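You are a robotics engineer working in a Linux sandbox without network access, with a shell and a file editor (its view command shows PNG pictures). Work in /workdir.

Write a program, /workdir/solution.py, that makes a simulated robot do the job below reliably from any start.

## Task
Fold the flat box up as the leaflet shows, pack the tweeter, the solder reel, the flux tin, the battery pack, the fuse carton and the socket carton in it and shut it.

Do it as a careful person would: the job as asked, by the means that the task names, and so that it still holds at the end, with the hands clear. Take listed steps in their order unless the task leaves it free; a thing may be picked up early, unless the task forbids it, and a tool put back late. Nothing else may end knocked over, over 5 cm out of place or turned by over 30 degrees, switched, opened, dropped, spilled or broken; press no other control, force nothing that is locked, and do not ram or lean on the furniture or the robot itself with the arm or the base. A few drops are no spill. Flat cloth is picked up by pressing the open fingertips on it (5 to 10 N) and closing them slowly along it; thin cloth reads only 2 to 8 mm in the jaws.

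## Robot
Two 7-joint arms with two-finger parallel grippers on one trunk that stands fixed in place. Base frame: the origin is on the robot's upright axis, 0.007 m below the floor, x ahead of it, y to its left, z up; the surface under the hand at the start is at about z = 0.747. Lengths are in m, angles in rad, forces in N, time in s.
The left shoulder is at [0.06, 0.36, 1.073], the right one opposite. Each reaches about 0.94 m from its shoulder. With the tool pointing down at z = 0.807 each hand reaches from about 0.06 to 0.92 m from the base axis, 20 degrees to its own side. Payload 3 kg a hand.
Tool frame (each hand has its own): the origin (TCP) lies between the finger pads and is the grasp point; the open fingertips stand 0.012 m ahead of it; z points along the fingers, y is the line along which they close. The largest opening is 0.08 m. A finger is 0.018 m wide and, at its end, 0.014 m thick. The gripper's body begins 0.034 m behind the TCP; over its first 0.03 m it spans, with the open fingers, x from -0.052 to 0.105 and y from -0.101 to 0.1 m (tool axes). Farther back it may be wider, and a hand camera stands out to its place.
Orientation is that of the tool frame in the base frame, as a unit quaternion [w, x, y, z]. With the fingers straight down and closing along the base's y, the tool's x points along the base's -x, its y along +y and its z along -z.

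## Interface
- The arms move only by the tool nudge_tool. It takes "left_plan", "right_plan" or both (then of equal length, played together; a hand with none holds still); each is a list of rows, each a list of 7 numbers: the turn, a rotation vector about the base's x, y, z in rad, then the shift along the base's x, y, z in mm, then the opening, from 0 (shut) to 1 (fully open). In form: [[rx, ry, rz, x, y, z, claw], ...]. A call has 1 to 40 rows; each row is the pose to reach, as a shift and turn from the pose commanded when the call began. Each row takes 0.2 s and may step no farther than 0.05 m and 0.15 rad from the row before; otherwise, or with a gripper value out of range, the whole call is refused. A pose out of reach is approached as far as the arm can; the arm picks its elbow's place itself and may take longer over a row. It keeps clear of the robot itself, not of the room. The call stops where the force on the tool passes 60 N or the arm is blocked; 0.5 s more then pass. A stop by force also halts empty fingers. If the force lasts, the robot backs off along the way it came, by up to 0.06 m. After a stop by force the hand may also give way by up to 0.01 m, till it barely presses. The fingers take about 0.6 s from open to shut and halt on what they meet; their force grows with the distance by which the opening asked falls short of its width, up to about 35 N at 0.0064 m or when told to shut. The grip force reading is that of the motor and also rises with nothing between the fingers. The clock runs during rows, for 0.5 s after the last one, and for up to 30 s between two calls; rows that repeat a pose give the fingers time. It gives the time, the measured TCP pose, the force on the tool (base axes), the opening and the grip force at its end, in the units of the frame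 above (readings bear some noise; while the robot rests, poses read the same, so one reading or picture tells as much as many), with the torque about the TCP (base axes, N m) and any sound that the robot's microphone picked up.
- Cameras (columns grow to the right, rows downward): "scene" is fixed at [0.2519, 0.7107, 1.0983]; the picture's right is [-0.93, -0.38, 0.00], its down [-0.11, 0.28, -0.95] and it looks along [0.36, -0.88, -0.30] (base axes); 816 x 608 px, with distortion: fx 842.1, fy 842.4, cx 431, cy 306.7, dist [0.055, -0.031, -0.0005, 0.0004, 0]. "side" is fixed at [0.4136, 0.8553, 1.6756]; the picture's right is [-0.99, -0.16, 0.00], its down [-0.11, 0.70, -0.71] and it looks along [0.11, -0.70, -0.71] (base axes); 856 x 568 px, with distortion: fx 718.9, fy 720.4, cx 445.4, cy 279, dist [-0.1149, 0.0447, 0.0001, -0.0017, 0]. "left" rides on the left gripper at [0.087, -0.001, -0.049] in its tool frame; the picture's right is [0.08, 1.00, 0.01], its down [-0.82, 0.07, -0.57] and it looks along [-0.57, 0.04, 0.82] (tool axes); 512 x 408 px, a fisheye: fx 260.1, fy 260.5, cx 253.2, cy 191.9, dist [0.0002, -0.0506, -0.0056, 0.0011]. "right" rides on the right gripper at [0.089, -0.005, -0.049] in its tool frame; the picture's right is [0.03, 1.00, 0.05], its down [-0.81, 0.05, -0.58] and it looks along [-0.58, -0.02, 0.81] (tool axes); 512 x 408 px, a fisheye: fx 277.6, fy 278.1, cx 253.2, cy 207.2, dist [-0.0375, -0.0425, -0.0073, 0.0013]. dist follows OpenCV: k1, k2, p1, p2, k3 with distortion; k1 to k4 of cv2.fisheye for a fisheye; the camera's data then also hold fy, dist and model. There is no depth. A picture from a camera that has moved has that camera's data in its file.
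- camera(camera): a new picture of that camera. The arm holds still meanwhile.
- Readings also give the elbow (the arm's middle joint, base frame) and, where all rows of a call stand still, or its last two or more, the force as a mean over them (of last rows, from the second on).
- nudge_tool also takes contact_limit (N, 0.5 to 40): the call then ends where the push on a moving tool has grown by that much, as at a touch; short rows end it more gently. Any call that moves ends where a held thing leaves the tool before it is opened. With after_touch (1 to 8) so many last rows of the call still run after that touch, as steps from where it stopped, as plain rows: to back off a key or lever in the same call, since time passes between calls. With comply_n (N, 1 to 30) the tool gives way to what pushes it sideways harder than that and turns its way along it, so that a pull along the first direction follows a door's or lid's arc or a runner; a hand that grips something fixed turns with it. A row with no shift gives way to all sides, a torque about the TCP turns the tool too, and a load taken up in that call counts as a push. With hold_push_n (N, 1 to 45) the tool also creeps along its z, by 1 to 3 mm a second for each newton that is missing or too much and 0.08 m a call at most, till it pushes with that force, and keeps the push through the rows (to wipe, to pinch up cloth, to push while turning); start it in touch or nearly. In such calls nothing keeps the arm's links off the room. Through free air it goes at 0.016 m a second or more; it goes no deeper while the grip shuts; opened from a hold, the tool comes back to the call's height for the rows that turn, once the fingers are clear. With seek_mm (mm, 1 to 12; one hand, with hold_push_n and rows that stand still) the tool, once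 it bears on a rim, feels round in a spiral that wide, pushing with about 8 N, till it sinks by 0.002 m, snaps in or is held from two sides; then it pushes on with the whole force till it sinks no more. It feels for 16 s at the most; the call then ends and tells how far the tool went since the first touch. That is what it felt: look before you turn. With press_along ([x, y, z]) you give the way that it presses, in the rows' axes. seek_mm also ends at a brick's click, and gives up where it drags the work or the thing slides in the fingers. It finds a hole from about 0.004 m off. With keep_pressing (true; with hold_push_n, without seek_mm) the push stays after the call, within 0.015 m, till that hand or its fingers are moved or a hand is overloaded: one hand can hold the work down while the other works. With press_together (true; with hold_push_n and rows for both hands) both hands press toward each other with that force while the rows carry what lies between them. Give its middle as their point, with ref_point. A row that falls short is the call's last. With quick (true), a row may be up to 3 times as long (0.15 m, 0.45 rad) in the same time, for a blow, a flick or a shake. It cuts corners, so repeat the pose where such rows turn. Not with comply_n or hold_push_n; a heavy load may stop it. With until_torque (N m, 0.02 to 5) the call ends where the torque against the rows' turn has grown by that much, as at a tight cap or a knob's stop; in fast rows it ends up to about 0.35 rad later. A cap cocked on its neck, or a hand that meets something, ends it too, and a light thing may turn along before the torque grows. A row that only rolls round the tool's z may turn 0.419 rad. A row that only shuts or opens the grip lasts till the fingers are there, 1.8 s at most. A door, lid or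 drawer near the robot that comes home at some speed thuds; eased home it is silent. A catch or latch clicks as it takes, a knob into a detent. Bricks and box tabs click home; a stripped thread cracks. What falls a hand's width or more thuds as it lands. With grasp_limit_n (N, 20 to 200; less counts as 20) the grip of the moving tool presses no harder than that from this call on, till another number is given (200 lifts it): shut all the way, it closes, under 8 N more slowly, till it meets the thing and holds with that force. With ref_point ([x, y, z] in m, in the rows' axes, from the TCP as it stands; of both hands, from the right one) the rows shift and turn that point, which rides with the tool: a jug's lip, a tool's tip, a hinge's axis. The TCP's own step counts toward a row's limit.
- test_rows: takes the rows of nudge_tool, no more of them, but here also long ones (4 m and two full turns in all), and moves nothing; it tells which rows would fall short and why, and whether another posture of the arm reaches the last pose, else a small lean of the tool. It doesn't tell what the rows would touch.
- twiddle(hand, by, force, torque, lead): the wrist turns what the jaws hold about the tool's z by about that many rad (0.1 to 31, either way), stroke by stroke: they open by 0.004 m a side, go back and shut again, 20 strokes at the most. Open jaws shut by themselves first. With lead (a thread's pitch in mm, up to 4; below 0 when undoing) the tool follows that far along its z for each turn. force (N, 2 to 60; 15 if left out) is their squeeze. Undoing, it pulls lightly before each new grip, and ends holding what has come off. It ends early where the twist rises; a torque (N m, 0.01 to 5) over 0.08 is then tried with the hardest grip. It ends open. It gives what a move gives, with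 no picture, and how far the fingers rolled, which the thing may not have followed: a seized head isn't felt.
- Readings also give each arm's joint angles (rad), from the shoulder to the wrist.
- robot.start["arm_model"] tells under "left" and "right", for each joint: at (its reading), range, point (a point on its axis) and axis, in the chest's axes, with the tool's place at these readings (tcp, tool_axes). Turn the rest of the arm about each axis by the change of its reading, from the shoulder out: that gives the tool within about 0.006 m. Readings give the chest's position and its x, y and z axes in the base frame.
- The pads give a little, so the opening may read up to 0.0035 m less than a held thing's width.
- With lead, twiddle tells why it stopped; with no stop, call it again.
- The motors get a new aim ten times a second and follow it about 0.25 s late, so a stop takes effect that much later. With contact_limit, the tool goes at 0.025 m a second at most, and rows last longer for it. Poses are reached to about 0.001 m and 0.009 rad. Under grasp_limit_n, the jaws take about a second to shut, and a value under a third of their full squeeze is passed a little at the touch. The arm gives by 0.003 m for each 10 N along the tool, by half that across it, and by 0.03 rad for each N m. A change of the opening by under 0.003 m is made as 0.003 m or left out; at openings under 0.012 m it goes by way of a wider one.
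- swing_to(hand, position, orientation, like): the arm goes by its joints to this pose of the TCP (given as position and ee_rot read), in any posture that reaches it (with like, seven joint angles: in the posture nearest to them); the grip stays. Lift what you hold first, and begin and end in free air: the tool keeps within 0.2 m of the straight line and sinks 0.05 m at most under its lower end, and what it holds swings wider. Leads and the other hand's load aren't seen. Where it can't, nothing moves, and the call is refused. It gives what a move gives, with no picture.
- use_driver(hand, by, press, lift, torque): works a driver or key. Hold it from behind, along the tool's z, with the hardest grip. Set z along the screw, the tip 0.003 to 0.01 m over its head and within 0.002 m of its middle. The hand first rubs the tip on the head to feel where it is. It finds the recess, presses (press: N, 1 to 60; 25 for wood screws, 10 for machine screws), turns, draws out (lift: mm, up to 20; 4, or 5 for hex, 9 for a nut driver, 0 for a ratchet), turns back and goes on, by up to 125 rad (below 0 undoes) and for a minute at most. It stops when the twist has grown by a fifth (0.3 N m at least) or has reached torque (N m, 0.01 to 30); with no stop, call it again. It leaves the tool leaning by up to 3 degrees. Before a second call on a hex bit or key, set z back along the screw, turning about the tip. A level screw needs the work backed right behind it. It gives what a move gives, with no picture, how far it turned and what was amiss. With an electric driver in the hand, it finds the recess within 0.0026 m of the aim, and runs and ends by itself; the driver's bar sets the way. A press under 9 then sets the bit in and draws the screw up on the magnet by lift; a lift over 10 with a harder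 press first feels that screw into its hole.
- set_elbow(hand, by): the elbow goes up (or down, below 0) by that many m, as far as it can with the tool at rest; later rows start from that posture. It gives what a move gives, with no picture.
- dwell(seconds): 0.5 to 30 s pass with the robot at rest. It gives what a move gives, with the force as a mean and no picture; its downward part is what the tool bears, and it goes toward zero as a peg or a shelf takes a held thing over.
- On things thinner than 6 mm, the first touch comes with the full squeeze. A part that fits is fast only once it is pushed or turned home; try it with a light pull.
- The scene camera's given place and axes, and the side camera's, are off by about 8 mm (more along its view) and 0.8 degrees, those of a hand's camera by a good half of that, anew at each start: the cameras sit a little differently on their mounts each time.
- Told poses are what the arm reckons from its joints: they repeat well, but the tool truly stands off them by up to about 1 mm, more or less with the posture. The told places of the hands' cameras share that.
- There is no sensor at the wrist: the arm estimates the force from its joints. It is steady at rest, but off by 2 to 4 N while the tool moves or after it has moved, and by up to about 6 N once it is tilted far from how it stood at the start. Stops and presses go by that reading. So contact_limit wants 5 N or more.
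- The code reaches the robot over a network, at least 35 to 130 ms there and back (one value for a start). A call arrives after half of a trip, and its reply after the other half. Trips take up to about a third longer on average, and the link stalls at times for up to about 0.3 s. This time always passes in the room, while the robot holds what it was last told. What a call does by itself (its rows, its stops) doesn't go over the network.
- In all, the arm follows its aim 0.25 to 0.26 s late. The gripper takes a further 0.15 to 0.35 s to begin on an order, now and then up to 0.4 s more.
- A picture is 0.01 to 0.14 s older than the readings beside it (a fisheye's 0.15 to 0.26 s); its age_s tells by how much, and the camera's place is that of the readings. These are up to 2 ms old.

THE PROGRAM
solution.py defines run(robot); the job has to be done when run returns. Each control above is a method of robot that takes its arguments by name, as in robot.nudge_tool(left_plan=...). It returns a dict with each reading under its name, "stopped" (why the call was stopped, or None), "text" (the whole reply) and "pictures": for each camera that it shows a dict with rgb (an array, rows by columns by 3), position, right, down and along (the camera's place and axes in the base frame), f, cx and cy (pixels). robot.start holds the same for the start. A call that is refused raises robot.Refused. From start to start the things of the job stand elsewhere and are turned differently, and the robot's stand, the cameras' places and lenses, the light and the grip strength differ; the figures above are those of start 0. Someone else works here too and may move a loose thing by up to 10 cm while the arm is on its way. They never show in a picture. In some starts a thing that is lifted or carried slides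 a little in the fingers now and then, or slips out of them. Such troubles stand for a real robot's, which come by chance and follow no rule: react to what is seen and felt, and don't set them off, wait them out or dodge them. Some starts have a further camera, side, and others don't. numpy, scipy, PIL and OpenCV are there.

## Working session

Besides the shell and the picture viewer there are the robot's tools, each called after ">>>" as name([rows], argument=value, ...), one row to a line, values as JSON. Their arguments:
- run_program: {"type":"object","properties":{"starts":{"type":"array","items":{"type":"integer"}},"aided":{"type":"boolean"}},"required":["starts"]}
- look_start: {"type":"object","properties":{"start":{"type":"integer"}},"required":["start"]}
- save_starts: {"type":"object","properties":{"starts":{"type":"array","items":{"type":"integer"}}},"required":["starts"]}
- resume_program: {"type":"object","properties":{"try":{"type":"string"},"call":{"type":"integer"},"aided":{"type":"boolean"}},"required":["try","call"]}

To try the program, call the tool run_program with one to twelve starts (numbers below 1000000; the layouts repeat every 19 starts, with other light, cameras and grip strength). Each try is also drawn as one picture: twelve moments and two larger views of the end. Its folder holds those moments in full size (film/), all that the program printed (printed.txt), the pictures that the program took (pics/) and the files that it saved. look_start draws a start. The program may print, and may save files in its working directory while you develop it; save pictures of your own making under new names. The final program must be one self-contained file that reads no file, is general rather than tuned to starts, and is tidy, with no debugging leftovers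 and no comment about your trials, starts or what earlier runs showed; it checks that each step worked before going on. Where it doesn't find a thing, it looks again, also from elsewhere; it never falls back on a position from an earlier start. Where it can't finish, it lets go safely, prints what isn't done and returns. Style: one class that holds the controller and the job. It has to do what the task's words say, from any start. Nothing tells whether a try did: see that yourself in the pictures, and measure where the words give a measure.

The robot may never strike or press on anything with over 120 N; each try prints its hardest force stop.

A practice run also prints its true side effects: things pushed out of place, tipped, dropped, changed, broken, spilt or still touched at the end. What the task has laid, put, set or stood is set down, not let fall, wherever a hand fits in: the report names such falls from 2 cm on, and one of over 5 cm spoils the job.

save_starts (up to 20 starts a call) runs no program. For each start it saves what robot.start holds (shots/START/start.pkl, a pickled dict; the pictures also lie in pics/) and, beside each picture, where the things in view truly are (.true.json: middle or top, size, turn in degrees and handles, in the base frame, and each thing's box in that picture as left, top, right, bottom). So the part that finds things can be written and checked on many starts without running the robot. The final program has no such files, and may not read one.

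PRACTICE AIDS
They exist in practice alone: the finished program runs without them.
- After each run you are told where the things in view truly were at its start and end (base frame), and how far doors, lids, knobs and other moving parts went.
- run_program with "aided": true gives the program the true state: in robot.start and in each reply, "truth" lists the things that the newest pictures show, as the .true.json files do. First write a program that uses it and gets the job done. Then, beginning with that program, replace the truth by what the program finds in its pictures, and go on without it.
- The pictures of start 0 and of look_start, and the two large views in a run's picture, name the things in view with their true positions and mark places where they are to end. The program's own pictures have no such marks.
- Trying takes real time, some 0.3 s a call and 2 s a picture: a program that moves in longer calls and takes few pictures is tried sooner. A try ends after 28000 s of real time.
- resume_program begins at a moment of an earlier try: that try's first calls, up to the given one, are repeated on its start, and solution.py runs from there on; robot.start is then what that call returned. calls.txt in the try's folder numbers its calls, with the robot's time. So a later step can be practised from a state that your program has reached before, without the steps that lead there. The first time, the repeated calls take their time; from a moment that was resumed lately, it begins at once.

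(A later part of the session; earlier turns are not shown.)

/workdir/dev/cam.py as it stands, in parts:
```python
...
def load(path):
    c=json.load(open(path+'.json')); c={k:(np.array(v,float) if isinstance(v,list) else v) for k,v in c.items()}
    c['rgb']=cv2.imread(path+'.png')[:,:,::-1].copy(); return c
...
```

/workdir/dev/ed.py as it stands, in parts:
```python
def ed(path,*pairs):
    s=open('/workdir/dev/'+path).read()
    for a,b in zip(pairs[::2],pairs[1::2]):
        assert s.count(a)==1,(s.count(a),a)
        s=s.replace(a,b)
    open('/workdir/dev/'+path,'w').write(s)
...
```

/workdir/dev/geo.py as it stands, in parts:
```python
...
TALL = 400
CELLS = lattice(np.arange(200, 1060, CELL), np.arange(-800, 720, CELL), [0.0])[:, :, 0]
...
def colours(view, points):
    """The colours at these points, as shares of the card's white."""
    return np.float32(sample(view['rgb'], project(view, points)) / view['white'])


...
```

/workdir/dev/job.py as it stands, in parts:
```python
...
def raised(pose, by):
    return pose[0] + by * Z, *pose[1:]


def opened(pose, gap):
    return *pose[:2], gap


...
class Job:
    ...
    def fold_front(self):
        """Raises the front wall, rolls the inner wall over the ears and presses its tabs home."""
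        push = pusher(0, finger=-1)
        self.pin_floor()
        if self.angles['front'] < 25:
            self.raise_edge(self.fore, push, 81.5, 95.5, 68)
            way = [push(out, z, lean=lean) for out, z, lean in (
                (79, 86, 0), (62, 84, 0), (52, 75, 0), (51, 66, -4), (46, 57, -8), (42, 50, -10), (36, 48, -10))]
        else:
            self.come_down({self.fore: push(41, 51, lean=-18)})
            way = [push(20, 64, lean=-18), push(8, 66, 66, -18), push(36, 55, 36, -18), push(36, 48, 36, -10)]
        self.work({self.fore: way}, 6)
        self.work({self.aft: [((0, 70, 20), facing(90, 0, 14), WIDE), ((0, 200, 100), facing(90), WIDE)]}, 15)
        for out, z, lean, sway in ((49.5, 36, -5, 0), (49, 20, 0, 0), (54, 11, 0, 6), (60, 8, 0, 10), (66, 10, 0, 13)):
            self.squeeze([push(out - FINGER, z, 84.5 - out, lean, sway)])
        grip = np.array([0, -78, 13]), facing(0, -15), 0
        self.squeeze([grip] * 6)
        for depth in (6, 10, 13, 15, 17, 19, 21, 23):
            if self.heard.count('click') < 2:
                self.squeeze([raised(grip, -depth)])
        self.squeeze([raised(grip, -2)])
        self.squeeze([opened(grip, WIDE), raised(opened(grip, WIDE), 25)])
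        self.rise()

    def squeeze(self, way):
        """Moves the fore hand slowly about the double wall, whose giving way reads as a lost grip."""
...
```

>>> resume_program(try="074_start5", call=74)

```text
start 5: the program ran to its end; ended at 477 s after 178 calls; force stops 0; side effects: none; picture: runs/088_start5/film.png
truly, at the start (base frame, m): flat box middle [0.532, 0.061, 0.736], turned -176.0 degrees; tweeter middle [0.587, 0.359, 0.745], turned 160.0 degrees; flat box inside top [0.532, 0.059, 0.738], turned -176.0 degrees; solder reel middle [0.679, -0.215, 0.745], turned 140.0 degrees; flux tin middle [0.504, 0.292, 0.744], turned -41.0 degrees; battery pack middle [0.394, -0.275, 0.742], turned -67.0 degrees; fuse carton middle [0.61, 0.291, 0.744], turned -178.0 degrees; socket carton middle [0.552, -0.312, 0.744], turned 127.0 degrees; flat box lid flap middle [0.553, -0.236, 0.736], turned to 0.0 degrees (shut 90.0, open 0.0); flat box left lid wing middle [0.655, -0.137, 0.736], turned to 0.0 degrees (shut 90.0, open 0.0); flat box lid middle [0.546, -0.142, 0.736], turned to 0.0 degrees (shut 90.0, open 0.0); flat box left back ear middle [0.658, -0.034, 0.736], turned to 0.0 degrees (shut 90.0, open 0.0); flat box back wall middle [0.539, -0.043, 0.736], turned to -0.0 degrees (shut 90.0, open 0.0); flat box right lid wing middle [0.437, -0.152, 0.736], turned to 0.0 degrees (shut 90.0, open 0.0); flat box inner wall middle [0.521, 0.216, 0.736], turned to 0.0 degrees (shut 90.0, open 0.0); flat box wall top middle [0.523, 0.191, 0.736], turned to -0.0 degrees (shut 90.0, open 0.0)
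truly, at the end (base frame, m): flat box middle [0.534, 0.059, 0.736], turned -176.0 degrees; tweeter middle [0.587, 0.359, 0.745], turned 160.0 degrees; flat box inside top [0.534, 0.057, 0.738], turned -176.0 degrees; solder reel middle [0.692, -0.296, 0.745], turned 115.0 degrees; flux tin middle [0.502, 0.34, 0.744], turned -35.0 degrees; battery pack middle [0.394, -0.275, 0.742], turned -67.0 degrees; fuse carton middle [0.61, 0.291, 0.744], turned -178.0 degrees; socket carton middle [0.552, -0.312, 0.744], turned 127.0 degrees; flat box right lid wing middle [0.44, -0.155, 0.736], turned to 0.0 degrees (shut 90.0, open 0.0); flat box lid flap middle [0.556, -0.238, 0.736], turned to 0.0 degrees (shut 90.0, open 0.0); flat box lid middle [0.549, -0.144, 0.736], turned to -0.0 degrees (shut 90.0, open 0.0); flat box right back ear middle [0.423, -0.053, 0.736], turned to 0.0 degrees (shut 90.0, open 0.0); flat box back wall middle [0.542, -0.045, 0.736], turned to 0.0 degrees (shut 90.0, open 0.0); flat box left lid wing middle [0.658, -0.139, 0.736], turned to -0.0 degrees (shut 90.0, open 0.0); flat box inner wall middle [0.523, 0.214, 0.736], turned to -0.0 degrees (shut 90.0, open 0.0); flat box wall top middle [0.525, 0.189, 0.736], turned to 0.0 degrees (shut 90.0, open 0.0)
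truly, parts that move: flat box lid flap turns from 90 (shut) to 0 (open) degrees: 0 at the start, 0 to 0 on the way, 0 at the end; flat box left lid wing turns from 90 (shut) to 0 (open) degrees: 0 at the start, 0 to 0 on the way, -0 at the end; flat box lid turns from 90 (shut) to 0 (open) degrees: 0 at the start, 0 to 0 on the way, -0 at the end; flat box left back ear turns from 90 (shut) to 0 (open) degrees: 0 at the start, 0 to 0 on the way, 0 at the end; flat box back wall turns from 90 (shut) to 0 (open) degrees: -0 at the start, -0 to -0 on the way, 0 at the end; flat box right lid wing turns from 90 (shut) to 0 (open) degrees: 0 at the start, 0 to 0 on the way, 0 at the end; flat box inner wall turns from 90 (shut) to 0 (open) degrees: 0 at the start, 0 to 0 on the way, -0 at the end; flat box wall top turns from 90 (shut) to 0 (open) degrees: -0 at the start, -0 to -0 on the way, 0 at the end
a8 38.1 37.1 37.1 37.1 37.1 37.1 37.1 37.1 37.1 37.1 37.1 38.2 37.1
a12 37.1 38.2 37.6 37.6 37.8 37.9 38.1 38.1 38.1 38.1 38.1 38.1 38.1
b1 38.1 37.8 37.8 37.6 38.4 38.2 38.1 38.2 38.2 38.1 38.1 37.9 37.8
b3 37.8 38.6 38.4 38.2 37.9 37.9 37.9 38.1 38.1 37.6 37.6 38.4 38.1
b3s 38.1 38.2 38.1 38.1 37.9 37.9 38.4 37.9 38.1 38.1 37.8 37.4 37.4
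bq 37.4 38.2 38.2 38.2 38.1 38.1 38.1 38.1 37.9 37.6 38.6 38.6 38.4
open 38.4 37.9 38.1 38.2 38.4
shut 38.4 38.1 38.1 38.1 38.1
shut20 38.1 37.8 38.1 38.4 38.1
```

```bash
cd /workdir/dev
./L 074_start10 24 62 | cut -c1-90; ./S 074_start7 | cut -c250-; ./L 074_start7 62 74 | cut -c1-90;  ./L 074_start7 525 565 | cut -c1-90
```

```text
24 close_up:372 l[-0 -115 130] f[1 2 0] r[131 310 250] f[-1 0 1] b[1 1 1] y-0
27 hover:228 l[91 -227 94] f[-0 1 0] g65 b[1 1 1] y-0
30 take:422 l[90 -227 2] f[1 1 1] g40 b[1 1 1] y-0
31 carry:437 l[90 -228 35] f[1 2 -0] g40 b[1 1 1] y-0
32 carry:438 l[128 -349 41] f[0 1 0] g40 b[1 1 1] y-0
35 carry:447 l[128 -348 26] f[2 1 -0] g52 b[1 1 1] y-0
36 carry:448 l[128 -348 91] f[1 0 -0] g52 b[1 1 1] y-0
37 close_up:372 l[128 -348 129] f[1 1 0] r[131 310 250] f[1 1 0] b[1 1 1] y-0
41 close_up:372 l[235 -366 249] f[0 2 -1] r[131 310 129] f[-1 0 0] b[1 1 1] y-0
57 close_up:372 l[127 -208 129] f[-0 -0 -1] r[131 310 250] f[-1 0 0] b[1 1 1] y-0

e tool; the commanded pose is now the | ! 213 fold_front heard: click, click|219 #7 0.97 in=99/90 to=80/91 fr=89/85 fe-=90/90 fe+=90/88 s+=89/87 s-=89/87|233 #8 0.00 be+=93/90|272 #9 0.00 be-=91/86|299 #10 0.90 li=9/10 ba=36/36|318 #11 0.94 li=3/3 ba=3/3|345 #12 0.93 w+=53/54|372 #13 0.94 w-=57/57|400 #14 0.96 fl=95/95 ba=6/3| ! 551 lower (left: touch| ! 558 lower (left: touch| ! 564 lower (left: 60 N | ! 571 lower (left: touch| ! 578 lower (left: touch| ! 585 lower (left: touch| ! 592 lower (left: touch|593 #15 0.00 |
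63 hover:228 r[-130 410 95] f[-0 0 1] g51 b[-1 0 1] y0
66 take:422 r[-130 410 5] f[0 -0 2] g29 b[-1 0 1] y0
67 carry:437 r[-130 410 35] f[1 1 -1] g29 b[-1 0 1] y0
68 carry:438 r[-95 482 35] f[0 -1 0] g29 b[-1 0 1] y0
71 carry:447 r[-95 482 30] f[1 1 -1] g41 b[-1 0 1] y0
72 carry:448 r[-95 482 96] f[-0 -0 -1] g41 b[-1 0 1] y0
73 close_up:372 l[149 -210 250] f[3 -2 2] r[-95 482 130] f[-1 -1 0] b[-1 0 1] y0
526 hover:228 r[22 434 95] f[-0 -0 0] g51 b[-1 1 1] y0
529 take:422 r[21 434 5] f[-0 -0 0] g29 b[-1 1 1] y0
530 carry:437 r[22 434 36] f[-1 0 -2] g29 b[-1 1 1] y0
531 carry:438 r[59 -21 71] f[-1 1 -1] g29 b[-1 1 1] y0
534 carry:447 r[59 -22 33] f[-1 0 -2] g41 b[-1 1 1] y0
535 carry:448 r[59 -22 98] f[0 -0 -2] g41 b[-1 1 1] y0
536 close_up:372 l[43 -300 130] f[1 0 2] r[28 385 250] f[0 -1 -0] b[-1 1 1] y0
545 close_up:372 l[-21 -140 130] f[1 -1 -0] r[27 385 250] f[-1 -1 -0] b[-0 1 1] y0
549 hover:228 l[-111 -364 95] f[0 -1 0] g45 b[-0 1 1] y0
552 rise:240 l[-113 -366 110] f[-1 -0 -1] g55 r[27 384 250] f[-1 1 -1] b[-0 1 1] y0
553 close_up:372 l[-113 -366 130] f[1 -2 0] r[27 385 250] f[-0 0 -1] b[-0 1 1] y0
556 hover:228 l[-111 -365 95] f[-0 -1 0] g44 b[-0 1 1] y0
559 rise:240 l[-113 -367 109] f[1 -2 0] g54 r[27 384 250] f[-0 0 -1] b[-0 1 1] y0
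560 close_up:372 l[-113 -366 129] f[-0 -2 0] r[27 385 250] f[-0 0 -1] b[-0 1 1] y0
563 hover:228 l[-111 -365 94] f[1 -2 -0] g45 b[-0 1 1] y0
565 rise:240 l[-111 -365 110] f[1 -2 -1] g55 r[27 385 250] f[-1 -1 -1] b[-0 1 1] y0
```

```bash
cd /workdir/dev && cat pv.py; ls ../runs/074_start7/c5[4-6]*; ls ../runs/074_start10/c3* ; grep -h "^55[01] \|^7[0] \|^69 " ../runs/074_start7/log.txt;  grep -h "^3[12] \|^4[56] " ../runs/074_start5/log.txt; python - <<'E'
import pickle,numpy as np,cv2
ims=[]
for r in ('074_start7/c553','074_start7/c545','074_start10/c38','074_start5/c29','074_start5/c51','074_start7/c74'):
    import glob
    try: D=pickle.load(open(f'/workdir/runs/{r}.pkl','rb'))
    except FileNotFoundError: D=pickle.load(open(f'/workdir/runs/{r[:-len(r.split("/c")[1])]}{int(r.split("/c")[1])+1}.pkl','rb'))
    v=D['views'][0]; I=np.float32(v['rgb']); ims.append(np.uint8(np.clip(I*(255 if I.max()<2 else 1),0,255))[...,::-1])
    print(r,{k[:3]:(np.round(p[0]).tolist(),np.round(p[1]).tolist()) for k,p in D['parts'].items() if k[:2]=='so'},[(k,t['centre'],t['yaw'],t['tilt']) for k,t in D['T'].items() if k[:2]=='so'])
cv2.imwrite('a.png',np.vstack([np.hstack(ims[:3]),np.hstack(ims[3:])]))
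E
```

```text
import sys,pickle,warnings; warnings.simplefilter('ignore')
from job import *
ims=[]
for a in sys.argv[2:]:
    D=pickle.load(open(f'../runs/{a}.pkl','rb')); v=D['views'][0]; v['rgb']=np.float32(v['rgb']); name=[n for n in PARTS if sys.argv[1] in n][0]
    near=D['parts'].get(name,[D['box']])[0]; top=colours(v,lattice(*[np.arange(-135,135)]*2,[0])[:,:,0]+near[:3]+10*Z)
    like=cv2.GaussianBlur(likeness(top,PARTS[name][0],D['wood']),(0,0),.8); th=cv2.morphologyEx(like,cv2.MORPH_TOPHAT,np.ones((61,61)))
    print(a,fit_part(v,name,near,D['wood'],[],135),np.array(D['T'][name]['centre'])*1000,th.max())
    ims.append(np.hstack([np.nan_to_num(top)[...,::-1]*220,np.dstack([th*400]*3)]))
cv2.imwrite('a.png',cv2.resize(np.hstack(ims).clip(0,255),None,fx=1.2,fy=1.2))
../runs/074_start7/c548.pkl
../runs/074_start7/c555.pkl
../runs/074_start7/c562.pkl
../runs/074_start7/c568.pkl
../runs/074_start10/c301.pkl
../runs/074_start10/c346.pkl
../runs/074_start10/c349.pkl
../runs/074_start10/c367.pkl
../runs/074_start10/c387.pkl
69 104s lower:223 r[-95 482 33] f[ 0 -1 1] g29 b[-1 0 1] y0
70 106s lower:224 r[-95 482 5] f[2 1 1] g29 b[-1 0 1] y0
550 1034s lower:223 l[-112 -365 36] f[ 2 -0 8] g45 b[-0 1 1] y0
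551 1036s lower:224 l[-113 -366 35] f[1 1 0] g45 b[-0 1 1] y0
31 43s lower:223 r[-131 286 29] f[-1 2 1] g65 b[1 2 1] y0
32 45s lower:224 r[-130 286 3] f[-1 1 2] g65 b[1 2 1] y0
45 66s lower:223 r[-138 370 29] f[-1 0 -1] g42 b[-1 4 1] y0
46 68s lower:224 r[-138 369 3] f[ 1 -0 2] g42 b[-1 4 1] y0Traceback (most recent call last):
  File "<stdin>", line 5, in <module>
FileNotFoundError: [Errno 2] No such file or directory: '/workdir/runs/074_start7/c553.pkl'

During handling of the above exception, another exception occurred:

Traceback (most recent call last):
  File "<stdin>", line 6, in <module>
FileNotFoundError: [Errno 2] No such file or directory: '/workdir/runs/074_start7/c554.pkl'
```

View /workdir/dev/a.png

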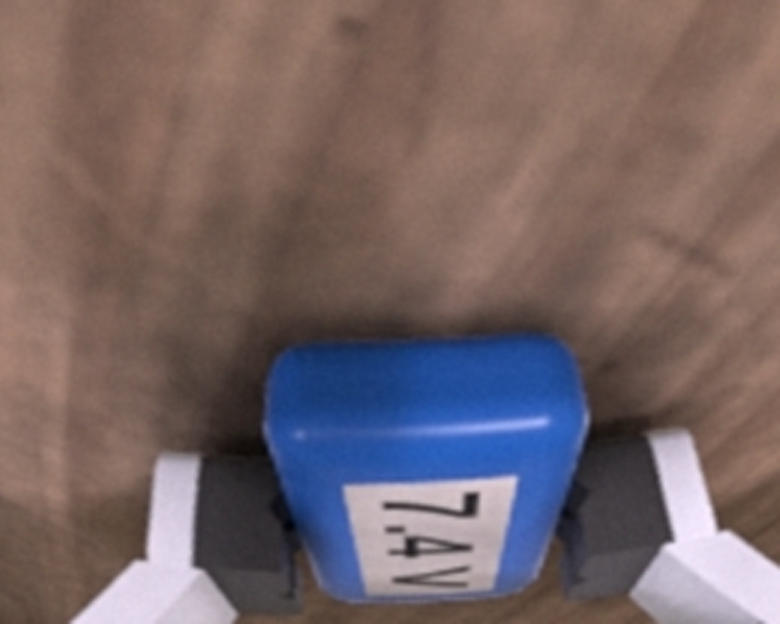

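```bash
cd /workdir/dev && cat > cv.py <<'E'
# cv.py word run/N ... : close-ups at or just after call N
import sys,pickle,numpy as np,cv2,os
ims=[]
for a in sys.argv[2:]:
    r,n=a.split('/'); n=int(n)
    while not os.path.exists(f'/workdir/runs/{r}/c{n}.pkl'): n+=1
    D=pickle.load(open(f'/workdir/runs/{r}/c{n}.pkl','rb'))
    I=np.float32(D['views'][0]['rgb']); ims.append(np.uint8(np.clip(I*(255 if I.max()<2 else 1),0,255))[...,::-1]); w=sys.argv[1]
    print(r,n,{k[:4]:(np.round(p[0]).tolist(),np.round(p[1]).tolist()) for k,p in D['parts'].items() if w in k},[(k[:4],t['centre'],t['yaw'],t['tilt']) for k,t in D['T'].items() if w in k and k in D['parts']])
n=min(len(ims),3)
while len(ims)%n: ims.append(ims[0]*0)
cv2.imwrite('a.png',np.vstack([np.hstack(ims[i:i+n]) for i in range(0,len(ims),n)]))
E
python cv.py so 074_start7/553 074_start10/37 074_start5/29
```

```text
074_start7 555 {'sold': ([526.0, -1.0, 741.0, 90.0], [45.0, 45.0, 21.0]), 'sock': ([593.0, 404.0, 741.0, 154.0], [49.0, 33.0, 20.0])} [('sold', [0.521, 0.002, 0.754], 105.0, 0), ('sock', [0.591, 0.402, 0.751], -24.0, 0)]
074_start10 40 {'sold': ([540.0, 308.0, 747.0, 180.0], [56, 56, 23]), 'sock': ([756.0, -432.0, 747.0, 180.0], [56, 56, 23])} [('sold', [0.559, 0.326, 0.886], -121.0, 0), ('sock', [0.757, -0.432, 0.756], -124.0, 0)]
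074_start5 29 {'sold': ([676.0, -212.0, 735.0, 180.0], [56, 56, 23]), 'sock': ([552.0, -312.0, 735.0, 180.0], [56, 56, 23])} [('sold', [0.679, -0.215, 0.745], 140.0, 0), ('sock', [0.552, -0.312, 0.744], 127.0, 0)]/workdir/dev/cv.py:8: RuntimeWarning: invalid value encountered in cast
  I=np.float32(D['views'][0]['rgb']); ims.append(np.uint8(np.clip(I*(255 if I.max()<2 else 1),0,255))[...,::-1]); w=sys.argv[1]
```

View /workdir/dev/a.png

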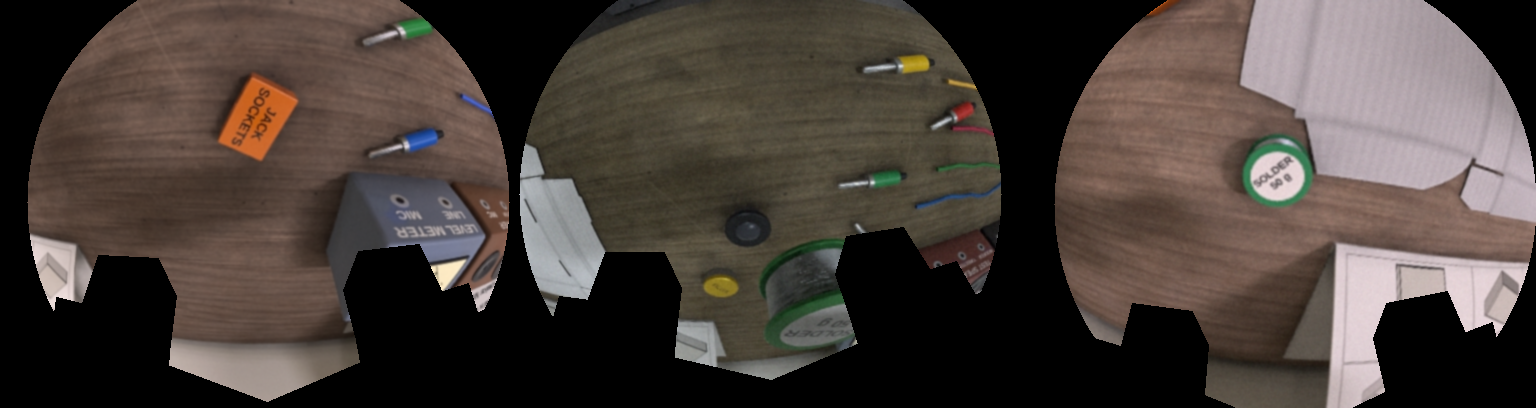

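```bash
cd /workdir/dev && sed -n '/^CELL/,/^PARTS/p;/^def likeness/,/^def find_parts/p' geo.py; sed -n '/^def chart_bench/,/^def [a-z_]*(/p' geo.py | head -0; cat > hv.py <<'E'
import sys,pickle,warnings; warnings.simplefilter('ignore')
from job import *
ims=[]
for a in sys.argv[1:]:
    D=pickle.load(open(f'../runs/{a}.pkl','rb')); V=[{**v,'rgb':np.float32(v['rgb'])} for v in D['views']]
    top=np.nan_to_num(np.nanmedian([colours(v,CELLS+D['box'][2]*Z) for v in V],0))[...,::-1]*200; h=D['heights']
    o=top.copy(); o[h>0]=o[h>0]*.5+[100,0,0]; o[h>=TALL]=np.c_[0*h[h>=TALL],h[h>=TALL],255+0*h[h>=TALL]]
    ims+= [top[::-1,::-1],o[::-1,::-1]]
    print([(k,t['centre'],t.get('size'),t.get('yaw')) for k,t in D['T'].items() if 'meter' in k])
cv2.imwrite('a.png',cv2.resize(np.hstack(ims).clip(0,255),None,fx=2,fy=2,interpolation=0))
E
python hv.py 074_start7/25
```

```text
CELL = 4.0
TALL = 400
CELLS = lattice(np.arange(200, 1060, CELL), np.arange(-800, 720, CELL), [0.0])[:, :, 0]

# hue (None for black), usual size, whether round, share of the height (from the top) that has the hue
PARTS = {'tweeter': (None, (42, 42, 19), True, .3),
def likeness(rgb, hue, wood):
    """How strongly each pixel shows a part's colour."""
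    if hue is None:
        light, tint = against(rgb, wood)
        dark = np.clip(.1 - light - np.clip(tint @ [1, 0, -1], -.4, .4), 0, 1.2) / 2
        return np.nan_to_num(dark * np.clip(2 - np.ptp(rgb, axis=-1) / .12, 0, 1))
    h, s, v = cv2.split(cv2.cvtColor(np.nan_to_num(rgb), cv2.COLOR_RGB2HSV))
    floor, width, gain = (np.ptp(wood), 22, 1) if hue < 90 else (.03, 45, 2)
    return gain * np.maximum(s * v - floor, 0) * np.exp(-(((h - hue + 180) % 360 - 180) / width) ** 2)


def score_parts(views, wood, height):
    """For each part and cell, how much a patch of that part's colour and size shows there, white print included."""
    total, weights = 0, .01
    for view in views:
        top = colours(view, CELLS + [0, 0, height + 17])
        nearness = 300 / np.linalg.norm(CELLS + [0, 0, height] - view['at'], axis=2)
        weight = morph(np.isfinite(top[..., 0]), cv2.MORPH_ERODE, 13) * nearness ** 4
        white = np.nan_to_num(np.maximum(top[..., 2] - wood[2] - .05, 0))
        patches = []
        for hue, _, disc, _ in PARTS.values():
            patch = likeness(top, hue, wood)
            if hue is not None:
                patch = np.minimum(morph(patch, cv2.MORPH_DILATE, 9), patch + 2 * white)
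            patch = morph(patch, cv2.MORPH_CLOSE, 5)
            patches.append(cv2.GaussianBlur(morph(patch, cv2.MORPH_OPEN, 7) - morph(patch, cv2.MORPH_OPEN, 19), (0, 0), 2.5))
        total, weights = total + weight * np.array(patches), weights + weight
    return np.float32(total / weights)


def find_parts(views, wood, allowed, height):
[][ WARN:0@0.526] global loadsave.cpp:1063 imwrite_ Unsupported depth image for selected encoder is fallbacked to CV_8U.
```

View /workdir/dev/a.png

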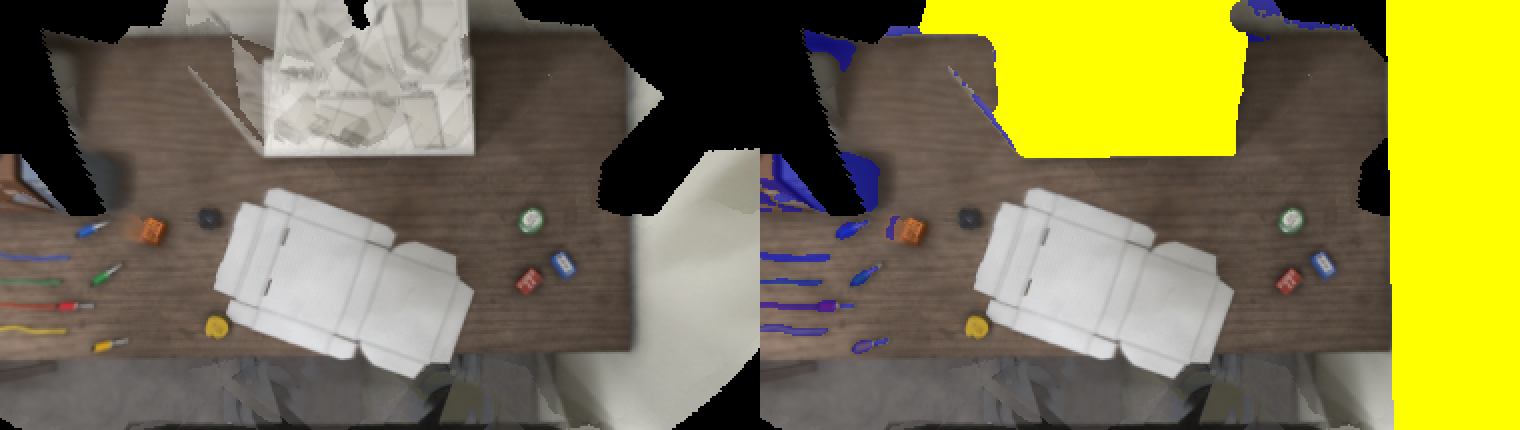

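```bash
cd /workdir/dev && sed -n '/^def against/,/^def likeness/p' geo.py | head -14; sed -n '/^def find_rim/,$p' geo.py; ls ../runs/*/2[0-9].pkl | cut -d/ -f3- | tr '\n' ' '; python - <<'E'
import json,glob,numpy as np,collections
S=collections.defaultdict(list)
for s in range(19):
    seen={}
    for f in glob.glob(f'/workdir/shots/{s}/**/*.true.json',recursive=True):
        d=json.load(open(f))
        for t in d if isinstance(d,list) else [v for v in d.values() if isinstance(v,list)][0]:
            if not t['name'].startswith('flat'): seen[t['name']]=t
    for k,t in seen.items():
        if 'size' in t: S[k].append(t['size'])
for k,v in S.items(): print(k,len(v),(np.min(v,0)*1000).round(),(np.max(v,0)*1000).round())
E
```

```text
def against(rgb, wood):
    """How much lighter than the wood these colours are, and how their tint differs (logarithms)."""
    ratio = np.log((rgb + .02) / (wood + .02))
    return ratio.mean(-1), ratio - ratio.mean(-1, keepdims=True)


def unlike(rgb, wood):
    """Over 1 for colours that the wood does not take on, even in a shadow."""
    light, tint = against(rgb, wood)
    return np.nan_to_num(np.hypot(np.maximum(light / .3, -light / .7), np.linalg.norm(tint, axis=-1) / .13))


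def likeness(rgb, hue, wood):
def find_rim(tops, through, heading, offsets, turns, half):
    """The straight line of strongest colour change near a given one: a point on it and its inward heading."""
    def strength(offset, by):
        inward = turn(Z, heading + by)
        line = through + inward[:, 0] * offset + np.outer(np.arange(-half, half, 8), inward[:, 1])
        cells = (line + np.multiply.outer([6, -6], inward[:, :1].T) - CELLS[0, 0])[..., 1::-1] / CELL
        light, tint = against(*np.concatenate([sample(top, cells) for top in tops], axis=1))
        steps = np.column_stack([light, 4 * tint])[np.isfinite(light)]
        return np.linalg.norm(np.median(steps, axis=0)) if len(steps) > 40 else 0

    offset, by = max(lattice(offsets, turns).reshape(-1, 2), key=lambda line: strength(*line))
    return through + turn(Z, heading + by)[:, 0] * offset, heading + by


def smooth_wood(top, where):
    """The colour that bare wood would have in each cell of this picture."""
    x, y, _ = np.moveaxis(CELLS / 1000, -1, 0)
    where = where & np.isfinite(top[..., 0])
    x, y = np.clip(x, x[where].min(), x[where].max()), np.clip(y, y[where].min(), y[where].max())
    terms, logs = np.stack([x ** 0, x, y, x * x, x * y, y * y], -1), np.log(top + .02)
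    fit = np.median(logs[where], axis=0)
    for _ in range(4):
        error = np.linalg.norm(logs - fit, axis=2)
        near = where & (error <= np.percentile(error[where], 75))
        fit = terms @ np.linalg.lstsq(terms[near], logs[near], rcond=None)[0]
    return np.exp(fit) - .02


def chart_bench(views, frame):
    """The wood's colour, the bench's frame at its front right corner, and how high things may stand on each cell."""
    blank = np.zeros(CELLS.shape[:2], np.uint8)
    marks = (to_base(frame, folded({})[0]) - CELLS[0, 0])[:, 1::-1] / CELL
    for name in PANELS:
        cv2.fillPoly(blank, [np.int32(np.round(marks[OWNER == name]))], 1)
    blank = morph(blank, cv2.MORPH_DILATE, 7) > 0
    tops = [np.where(blank[..., None], np.nan, colours(view, CELLS + [0, 0, frame[2]])) for view in views]

    front, heading = find_rim(tops, 255 * X, 0, np.arange(0, frame[0] - 310, 4), np.arange(-14, 15), 500)
    deep = turn(Z, heading)[:, 0]
    end, _ = find_rim(tops, front + 220 * deep, heading + 90, np.arange(-780, -430, 4), [0], 200)
    bench = np.array([*(end - 220 * deep)[:2], frame[2], heading + 180])
    ahead, beyond, _ = np.moveaxis(to_frame(bench, CELLS), -1, 0)

    open_bench = (ahead < -8) & (beyond < -8) & ~blank
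    wood = np.nanmedian(np.array(tops)[:, open_bench & (ahead > -380)], axis=(0, 1))
    even = [top / smooth_wood(top, open_bench & (ahead > -400)) * wood for top in tops]
    top = np.ma.median(np.ma.masked_invalid(even), axis=0).filled(np.nan)
    taken = open_bench & (unlike(top, wood) > 1)
    bulky = morph(morph(taken, cv2.MORPH_CLOSE, 3), cv2.MORPH_OPEN, 19)
    bulky = morph(morph(bulky, cv2.MORPH_DILATE, 11) * taken, cv2.MORPH_CLOSE, 15)
    heights = np.where((bulky > 0) | (beyond > 0), TALL, 16 * ndimage.binary_opening(taken, np.ones((2, 2))))
    return wood, bench, heights
049_start1/21.pkl 049_start14/22.pkl 049_start6/21.pkl 050_start6/21.pkl 050_start8/20.pkl 051_start18/20.pkl 052_start18/20.pkl 053_start18/20.pkl 057_start18/20.pkl 059_start18/24.pkl 060_start13/24.pkl 060_start18/24.pkl 060_start6/23.pkl 062_start13/24.pkl 062_start18/25.pkl 062_start6/24.pkl 063_start13/24.pkl 063_start18/24.pkl 063_start6/24.pkl 074_start10/23.pkl 074_start11/25.pkl 074_start2/25.pkl 074_start5/26.pkl 074_start7/25.pkl 074_start9/26.pkl tweeter 19 [39. 39. 20.] [45. 45. 23.]
solder reel 19 [40. 40. 19.] [45. 45. 21.]
flux tin 19 [38. 38. 17.] [44. 44. 19.]
battery pack 19 [48. 28. 15.] [56. 32. 17.]
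fuse carton 19 [43. 28. 17.] [50. 32. 19.]
socket carton 19 [45. 30. 19.] [52. 35. 22.]
blue jack plug 2 [14. 14. 76.] [14. 14. 76.]
green jack plug 1 [14. 14. 76.] [14. 14. 76.]
yellow jack plug 1 [14. 14. 76.] [14. 14. 76.]
leaflet 1 [420. 193. 265.] [420. 193. 265.]
```

```bash
cd /workdir/dev && ./L 074_start9 244 276 | sed 's/fold_front/ff/; s/ b\[[^]]*\] y-\?[0-9]*//' | cut -c1-120; echo; ./L 074_start11 196 224 | sed 's/fold_front/ff/' | cut -c1-135; ./S 074_start11 | cut -c200-700;  ./S 074_start2 | cut -c180-700
```

```text
246 pin:547 r[-0 60 5] f[6 5 21]
247 hover:228 l[-0 -209 95] f[0 -1 -1] g22 r[-0 60 5] f[6 5 22]
250 raise_edge:577 l[-0 -198 2] f[0 -10 -1] g21 r[-1 60 5] f[3 6 22]
251 raise_edge:579 l[5 -198 1] f[2 -7 -1] g22 r[-2 62 5] f[2 8 20] fr=3
252 raise_edge:579 l[5 -197 1] f[0 -8 -0] g22 r[-2 62 5] f[2 9 21] in=3 to=3 fr=5
253 raise_edge:584 l[-0 -134 80] f[1 -3 -2] g22 r[-2 62 5] f[1 7 20] fe-=83 in=8 to=9 fr=63 fe+=82
254 ff:666 l[-1 -90 43] f[2 -12 10] g79 r[-2 61 5] f[0 7 20] fe-=99 in=24 to=65 fr=91 fe+=104
255 ff:667 l[-1 -88 42] f[-2 -3 8] r[-0 200 100] f[-1 1 -1] in=22 to=69 s-=86 s+=86
256 ff:669 l[-1 -67 36] f[-1 -4 4] g35 fe-=94 in=20 to=94 s-=90 fe+=94 s+=90
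257 ff:669 l[-1 -65 23] f[-2 1 6] g35 in=39 to=98
258 ff:669 l[-1 -67 14] f[1 -0 4] g32 fe-=92 in=50
259 ff:669 l[-0 -71 10] f[-1 -0 6] g25 fe-=90 in=61 fr=89 fe+=90
260 ff:669 l[-1 -74 11] f[0 -1 2] g18 in=88 to=78
261 ff:669 l[-0 -75 11] f[1 -1 0] g17 in=92 s-=88 s+=88
262 ff:671 l[0 -78 13] f[-1 -4 0] g9 t1 in=109 to=71
263 ff:674 l[-1 -77 11] f[1 -2 7] g9
264 ff:674 l[-1 -77 11] f[5 -4 21] g9
265 ff:674 l[-1 -77 11] f[8 -5 28] g9
266 ff:674 l[-1 -77 11] f[9 -6 34] g9
267 ff:674 l[-1 -77 11] f[11 -7 40] g9
268 ff:674 l[-1 -77 11] f[13 -8 45] g9 fr=90
269 ff:674 l[-2 -77 11] f[15 -9 51] g9
270 ff:674 l[-2 -77 11] f[17 -10 56] g9
271 ff:675 l[-0 -78 12] f[1 0 0] g9 in=107 to=73
272 ff:676 l[1 -78 38] f[-0 -2 -1] to=70
273 rise:240 l[0 -78 110] f[0 -2 -0] r[0 200 110] f[-1 1 -2]

199 raise_edge:577 l[0 -200 2] f[-1 -13 1] g21 r[-1 60 5] f[4 7 26] b[-1 0 1] y1
200 raise_edge:579 l[5 -199 2] f[0 -8 -1] g22 r[-1 61 5] f[3 10 26] b[-1 1 1] y1 in=2 to=2 fr=3
201 raise_edge:579 l[5 -198 2] f[3 -10 0] g21 r[-1 62 5] f[1 8 24] b[-1 1 1] y1 to=4 fr=5
202 raise_edge:584 l[1 -135 80] f[0 -5 -3] g22 r[-1 61 5] f[0 6 23] b[-1 1 1] y1 in=8 to=8 fr=65 fe+=83 fe-=83
203 ff:666 l[-2 -89 44] f[-1 -7 14] r[-1 61 5] f[1 7 25] b[-1 1 1] y1 in=57 to=35 fr=92 fe+=98 fe-=97
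204 ff:667 l[-1 -88 42] f[-2 -3 7] r[-0 200 100] f[0 -1 -0] b[-1 1 1] y1 in=60 to=37 s+=82
205 ff:669 l[-1 -67 36] f[0 -3 8] g36 b[0 -3 1] y-0 in=79 fe+=94 fe-=94 s-=83
206 ff:669 l[-2 -66 26] f[1 -3 16] g36 b[-1 -2 1] y-0 in=95 s+=84
207 ff:669 l[-2 -69 15] f[-2 -1 5] g31 b[-1 -2 1] y1 in=106 to=40 fr=90 fe+=91 fe-=91 s-=85 s+=85
208 ff:669 l[0 -71 10] f[-0 -1 4] g25 b[1 -0 1] y-0 in=114 to=42
209 ff:669 l[0 -76 10] f[0 1 1] g18 b[0 -2 1] y-0 in=121 to=45 s-=87 s+=87
210 ff:669 l[0 -76 10] f[-0 1 0] g18 b[0 -2 1] y-0
211 ff:671 l[0 -78 13] f[-1 0 0] g9 b[-0 0 5] y-0 t1 to=57
212 ff:674 l[-1 -78 10] f[1 -1 8] g9 b[-1 0 1] y-0
213 ff:674 l[-1 -78 10] f[6 -2 20] g9 b[-1 0 1] y-0
214 ff:674 l[-1 -78 10] f[9 -3 30] g9 b[-1 0 1] y-0 to=59
215 ff:674 l[-1 -78 9] f[9 -3 32] g9 b[-1 0 1] y-0
216 ff:674 l[-1 -78 9] f[11 -4 37] g9 b[-1 0 1] y-0
217 ff:674 l[-1 -78 9] f[13 -5 43] g9 b[-1 0 1] y-0
218 ff:674 l[-1 -78 9] f[14 -6 49] g9 b[-2 0 1] y-0 to=60
219 ff:674 l[-1 -78 9] f[16 -7 54] g9 b[-2 0 1] y-0 in=119
220 ff:675 l[-0 -78 11] f[-1 -2 -0] g9 b[0 -1 3] y-0 t1
221 ff:676 l[0 -78 37] f[1 -3 -1] b[-0 0 1] y-0 in=70 to=34 fr=51 fe+=81 fe-=83 s-=84 s+=82
222 rise:240 l[0 -78 110] f[-0 0 -3] r[-0 200 110] f[1 -1 0] b[-0 0 1] y-0

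ont (left: the held thing left the tool; the commanded pose is now the | ! 236 fold_front (right: 67 N (the readin| ! 256 fold_front (left: the held thing left the tool; the commanded pose is now the | ! 258 fold_front (left: the held thing left the tool; the commanded pose is now the | ! 287 fold_front (right: 63 N (the readin| ! 339 fold_front (left: the held thing left the tool; the commanded pose is now the | ! 341 fold_front (left: the held thing left the tool; the commanded pose is now the 

ront (right: 60 N (the readin| ! 246 fold_front (right: 72 N (the readin| ! 309 fold_front heard: click, click|317 #7 0.97 fe-=90/87 in=100/53 to=79/75 fr=90/82 s-=89/87 fe+=90/87 s+=89/88|332 #8 0.00 be+=92/90|352 #9 0.00 be-=92/88|379 #10 0.94 li=9/10 ba=36/36|396 #11 0.97 li=3/3 ba=3/3|448 #12 0.94 w+=51/52|490 #13 0.95 w-=55/54|518 #14 0.94 fl=94/96 ba=5/3| ! 629 take heard: crack| ! 666 take heard: crack|689 #15 0.00 |711 #16 0.96 |744 #17 0.95 w+=88/90 li=90/93 ba=90/88 w-=88/90|
```

```bash
cd /workdir/dev && ./L 074_start2 195 232 | sed 's/fold_front/ff/' | grep -v "hover\|pin:\|:674" | cut -c1-135; ./L 074_start2 245 247| cut -c1-135; ./L 074_start11 235 237| cut -c1-135; grep -h "fold_front:666" ../runs/074*/log.txt | cut -d' ' -f1,4- | cut -c1-150; ls ../runs/074_start{2,9,11}/ | grep "^[12][0-9][0-9].pkl" | tr '\n' ' '
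```

```text
195 raise_edge:579 l[5 -197 2] f[2 -7 -1] g21 r[-3 62 5] f[1 6 18] b[-2 3 2] y-0 in=3 to=3 fr=5
196 raise_edge:584 l[-0 -134 80] f[1 -1 -2] g22 r[-3 61 5] f[1 4 17] b[-1 3 2] y-0 fe-=83 in=8 to=8 fr=64 fe+=83
197 ff:666 l[-2 -89 43] f[2 -4 9] r[-3 61 5] f[0 4 17] b[-2 3 2] y-0 fe-=99 in=34 to=57 fr=91 fe+=102
198 ff:667 r[-0 200 99] f[-1 -0 -1] b[-1 3 2] y-0 to=60 s-=84 s+=84
199 ff:669 l[-1 -66 36] f[3 -2 5] g35 b[0 -1 2] y-0 fe-=95 in=39 to=74 s-=87 fe+=95 s+=87
200 ff:669 l[-1 -65 22] f[3 0 5] g35 b[0 -0 2] y-0 fe-=93 to=95 s-=90 fe+=93 s+=90
201 ff:669 l[-0 -68 13] f[2 1 3] g29 b[0 1 2] y-0 in=53 to=98
202 ff:669 l[-1 -70 11] f[3 3 7] g25 b[0 1 2] y-0 fe-=90 in=60 fr=90 fe+=90
203 ff:669 l[-1 -74 12] f[2 1 3] g20 b[-1 -0 2] y-0 in=80 to=84
204 ff:671 l[-1 -78 13] f[2 2 0] g9 b[0 1 3] y-0 t1 in=109 to=71 s-=88 s+=88
213 ff:675 l[-1 -78 12] f[1 0 2] g9 b[-1 1 2] y-0
214 ff:676 l[-0 -77 38] f[2 1 -1] b[-1 -0 2] y-0 in=105
215 rise:240 l[-0 -78 110] f[2 0 -1] r[-0 200 110] f[-0 0 -1] b[-1 -0 2] y-0
229 ff:666 l[-1 -56 50] f[2 1 0] g46 b[0 8 2] y-0
230 rise:240 l[-1 -56 109] f[2 1 -0] g56 r[-2 60 109] f[1 1 -2] b[0 8 2] y-0 in=103
246 fold_front:666 l[-1 -55 52] f[2 1 -0] g46 b[-1 10 2] y-0 to=76
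247 rise:240 l[-0 -56 109] f[2 1 -0] g56 r[-2 59 110] f[1 -0 -2] b[-0 10 2] y-0
236 fold_front:666 l[-0 -60 49] f[0 -0 -1] g36 b[-1 21 1] y-0 fr=69 fe+=85 fe-=85 s-=82
237 rise:240 l[-0 -60 110] f[-1 -0 2] g46 r[-1 60 110] f[0 0 -1] b[-2 24 1] y-0 fr=51 fe+=81 fe-=81
203 l[ -2 -89 44] f[-1 -7 14] g80 r[-1 61 5] f[ 1 7 25] g80 b[-1 1 1] y1 in=57 to=35 fr=92 fe+=98 fe-=97
236 l[ -0 -60 49] f[ 0 -0 -1] g36 b[-1 21 1] y-0 fr=69 fe+=85 fe-=85 s-=82
252 l[ 1 -67 44] f[-1 2 2] g36 r[-1 60 5] f[ 4 3 24] g80 b[-1 1 1] y-0 in=75 to=30 fr=87 fe+=89 fe-=89
287 l[ -0 -57 50] f[-1 1 1] g46 b[-0 22 1] y0 fr=66 fe+=84 fe-=85 s-=82
335 l[ 0 -66 43] f[-2 -1 2] g36 r[-1 60 5] f[ 2 2 24] g79 b[-1 1 1] y0 in=77 to=28 fr=87 fe+=89 fe-=89
369 l[ 0 -67 43] f[-1 0 1] g36 r[-2 60 5] f[ 0 1 20] g80 b[-2 4 1] y-0 in=76 fr=83 fe+=88 fe-=88
403 l[ 1 -66 44] f[1 1 3] g36 r[-1 60 5] f[ 3 4 26] g80 b[-1 4 1] y0 in=76 to=33 fr=83 fe+=88 fe-=88
197 l[ -2 -89 43] f[ 2 -4 9] g80 r[-3 61 5] f[ 0 4 17] g80 b[-2 3 2] y-0 fe-=99 in=34 to=57 fr=91 fe+=102
229 l[ -1 -56 50] f[2 1 0] g46 b[0 8 2] y-0
246 l[ -1 -55 52] f[ 2 1 -0] g46 b[-1 10 2] y-0 to=76
265 l[ -0 -67 43] f[ 3 1 -1] g36 r[-3 60 4] f[ 2 2 17] g80 b[-3 4 2] y-0
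298 l[ -0 -66 43] f[ 2 1 -0] g36 r[-3 60 5] f[ 3 3 19] g80 b[-2 8 2] y-0
241 l[ -2 -90 45] f[ 1 -11 14] g79 r[-2 61 5] f[ 3 7 23] g80 b[-1 3 1] y1 in=32 to=54 fe+=104 fr=92 fe-=104
197 l[ -1 -91 43] f[ 2 -10 12] g79 r[-2 60 5] f[ 1 3 19] g80 b[-2 3 1] y0 in=27 to=63 fr=91 fe-=100 fe+=103
254 l[ -1 -90 43] f[ 2 -12 10] g79 r[-2 61 5] f[ 0 7 20] g80 b[-1 3 2] y0 fe-=99 in=24 to=65 fr=91 fe+=104
287 l[ 0 -67 43] f[ 2 -3 -2] g36 r[-1 61 5] f[ 3 4 21] g80 b[-1 2 2] y0 fe-=88 in=60 to=50 fr=83 fe+=88
320 l[ 0 -66 43] f[-0 -1 1] g36 r[-2 60 5] f[ 1 3 19] g80 b[-1 10 2] y0 fe-=88 in=65 to=50 fr=75 s-=86 fe+=88
353 l[ 0 -66 43] f[ 2 -0 2] g36 r[-2 60 5] f[-0 2 18] g80 b[-1 8 2] y-0 fe-=88 in=65 to=48 fr=77 s-=85 fe+=88
113.pkl 140.pkl 150.pkl 163.pkl 167.pkl 183.pkl 189.pkl 226.pkl 243.pkl 276.pkl 295.pkl 115.pkl 131.pkl 144.pkl 159.pkl 163.pkl 178.pkl 184.pkl 219.pkl 236.pkl 255.pkl 288.pkl 100.pkl 124.pkl 146.pkl 171.pkl 189.pkl 207.pkl 220.pkl 223.pkl 237.pkl 242.pkl 276.pkl 
```

```bash
cd /workdir/dev && cp job.py job_ctx10a.py && cat ed.py && python - <<'E'
from ed import *
ed('''        self.squeeze([grip] * 6)
        for depth in (6, 10, 13, 15, 17, 19, 21, 23):
            if self.heard.count('click') < 2:
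                self.squeeze([raised(grip, -depth)])
        self.squeeze([raised(grip, -2)])
''','''        for gap in (10, 11, 10):
            if self.heard.count('click') < 2:
                self.squeeze([grip] * 6)
                self.squeeze([opened(grip, gap)] * 6)
                for depth in (6, 10, 13, 15, 17, 19, 21, 23):
                    if self.heard.count('click') < 2:
                        self.squeeze([raised(opened(grip, gap), -depth)])
                self.squeeze([opened(grip, gap)])
''')
E
./R 074_start9/242:7:8 074_start11/189:7:8 074_start2/184:7:8
```

```text
def ed(path,*pairs):
    s=open('/workdir/dev/'+path).read()
    for a,b in zip(pairs[::2],pairs[1::2]):
        assert s.count(a)==1,(s.count(a),a)
        s=s.replace(a,b)
    open('/workdir/dev/'+path,'w').write(s)
def put(path,text):
    """replace the functions or methods defined in text by name; a new one goes after the one before it"""
    import re
    s=open('/workdir/dev/'+path).read(); text=text.strip('\n'); ind=re.match(' *',text).group(); end=None
    for blk in re.split(r'\n+(?=%sdef )'%ind,text):
        name=re.match(r' *def (\w+)',blk).group(1)
        m=re.search(r'^%sdef %s\(.*(\n+%s .*)*'%(ind,name,ind),s,re.M)
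        if m: a,b=m.span()
        else: a=b=end; blk=('\n\n' if ind else '\n\n\n')+blk
        s=s[:a]+blk+s[b:]; end=a+len(blk)
    open('/workdir/dev/'+path,'w').write(s)
def cut(path,*names):
    import re
    s=open('/workdir/dev/'+path).read()
    for name in names:
        m=re.search(r'^( *)def %s\(.*(\n+\1 .*)*\n+'%name,s,re.M); s=s[:m.start()]+s[m.end():]
    open('/workdir/dev/'+path,'w').write(s)Traceback (most recent call last):
  File "<stdin>", line 2, in <module>
  File "/workdir/dev/ed.py", line 2, in ed
    s=open('/workdir/dev/'+path).read()
      ~~~~^^^^^^^^^^^^^^^^^^^^^^
FileNotFoundError: [Errno 2] No such file or directory: "/workdir/dev/        self.squeeze([grip] * 6)\n        for depth in (6, 10, 13, 15, 17, 19, 21, 23):\n            if self.heard.count('click') < 2:\n                self.squeeze([raised(grip, -depth)])\n        self.squeeze([raised(grip, -2)])\n"
```

>>> resume_program(try="074_start11", call=189, aided=true)

```text
start 11: the program ran to its end; ended at 396 s after 35 calls; force stops 0; side effects: none; picture: runs/089_start11/film.png
truly, at the start (base frame, m): flat box middle [0.539, -0.021, 0.734], turned 167.0 degrees; tweeter middle [0.659, 0.204, 0.742], turned 11.0 degrees; flat box inside top [0.538, -0.023, 0.735], turned 167.0 degrees; solder reel middle [0.591, 0.192, 0.742], turned 102.0 degrees; flux tin middle [0.565, 0.262, 0.741], turned -35.0 degrees; battery pack middle [0.666, -0.239, 0.74], turned -119.0 degrees; fuse carton middle [0.346, -0.325, 0.741], turned -58.0 degrees; socket carton middle [0.595, -0.462, 0.742], turned -161.0 degrees; flat box left lid wing middle [0.6, -0.246, 0.734], turned to 0.0 degrees (shut 90.0, open 0.0); flat box lid middle [0.494, -0.219, 0.734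], turned to 0.0 degrees (shut 90.0, open 0.0); flat box inner wall middle [0.573, 0.13, 0.734], turned to 0.0 degrees (shut 90.0, open 0.0); flat box wall top middle [0.568, 0.106, 0.734], turned to -0.0 degrees (shut 90.0, open 0.0); flat box front wall middle [0.562, 0.08, 0.734], turned to -0.0 degrees (shut 90.0, open 0.0); flat box lid flap middle [0.473, -0.312, 0.734], turned to 0.0 degrees (shut 90.0, open 0.0); flat box right front ear middle [0.446, 0.109, 0.734], turned to -0.0 degrees (shut 90.0, open 0.0); flat box back wall middle [0.516, -0.123, 0.734], turned to -0.0 degrees (shut 90.0, open 0.0)
truly, at the end (base frame, m): flat box middle [0.436, 0.026, 0.734], turned 173.0 degrees; tweeter middle [0.659, 0.204, 0.742], turned 11.0 degrees; flat box inside top [0.436, 0.025, 0.735], turned 173.0 degrees; solder reel middle [0.482, 0.301, 0.742], turned 34.0 degrees; flux tin middle [0.565, 0.262, 0.741], turned -35.0 degrees; battery pack middle [0.686, -0.448, 0.74], turned 172.0 degrees; fuse carton middle [0.359, -0.384, 0.741], turned -5.0 degrees; socket carton middle [0.595, -0.462, 0.742], turned -161.0 degrees; flat box wall top middle [0.446, 0.104, 0.779], turned to 78.8 degrees (shut 90.0, open 0.0); flat box left front ear middle [0.514, 0.095, 0.757], turned to 89.6 degrees (shut 90.0, open 0.0); flat box front wall middle [0.446, 0.107, 0.756], turned to 89.5 degrees (shut 90.0, open 0.0); flat box inner wall middle [0.445, 0.1, 0.758], turned to 100.1 degrees (shut 90.0, open 0.0); flat box right front ear middle [0.378, 0.113, 0.757], turned to 89.6 degrees (shut 90.0, open 0.0); flat box left side middle [0.532, 0.014, 0.756], turned to 88.7 degrees (shut 90.0, open 0.0); flat box lid middle [0.41, -0.175, 0.734], turned to 0.0 degrees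 (shut 90.0, open 0.0); flat box lid flap middle [0.398, -0.269, 0.734], turned to -0.0 degrees (shut 90.0, open 0.0)
truly, parts that move: flat box left lid wing turns from 90 (shut) to 0 (open) degrees: 0 at the start, 0 to 0.2 on the way, 0.2 at the end; flat box lid turns from 90 (shut) to 0 (open) degrees: 0 at the start, 0 to 0.2 on the way, 0 at the end; flat box inner wall turns from 90 (shut) to 0 (open) degrees: 0 at the start, 0 to 108.9 on the way, 100.1 at the end; flat box wall top turns from 90 (shut) to 0 (open) degrees: -0 at the start, -0 to 96.7 on the way, 78.8 at the end; flat box front wall turns from 90 (shut) to 0 (open) degrees: -0 at the start, -0 to 91.8 on the way, 89.5 at the end; flat box lid flap turns from 90 (shut) to 0 (open) degrees: 0 at the start, 0 to 0 on the way, -0 at the end; flat box right front ear turns from 90 (shut) to 0 (open) degrees: -0 at the start, -15.9 to 140.2 on the way, 89.6 at the end; flat box back wall turns from 90 (shut) to 0 (open) degrees: -0 at the start, -0 to 0.2 on the way, -0 at the end
```

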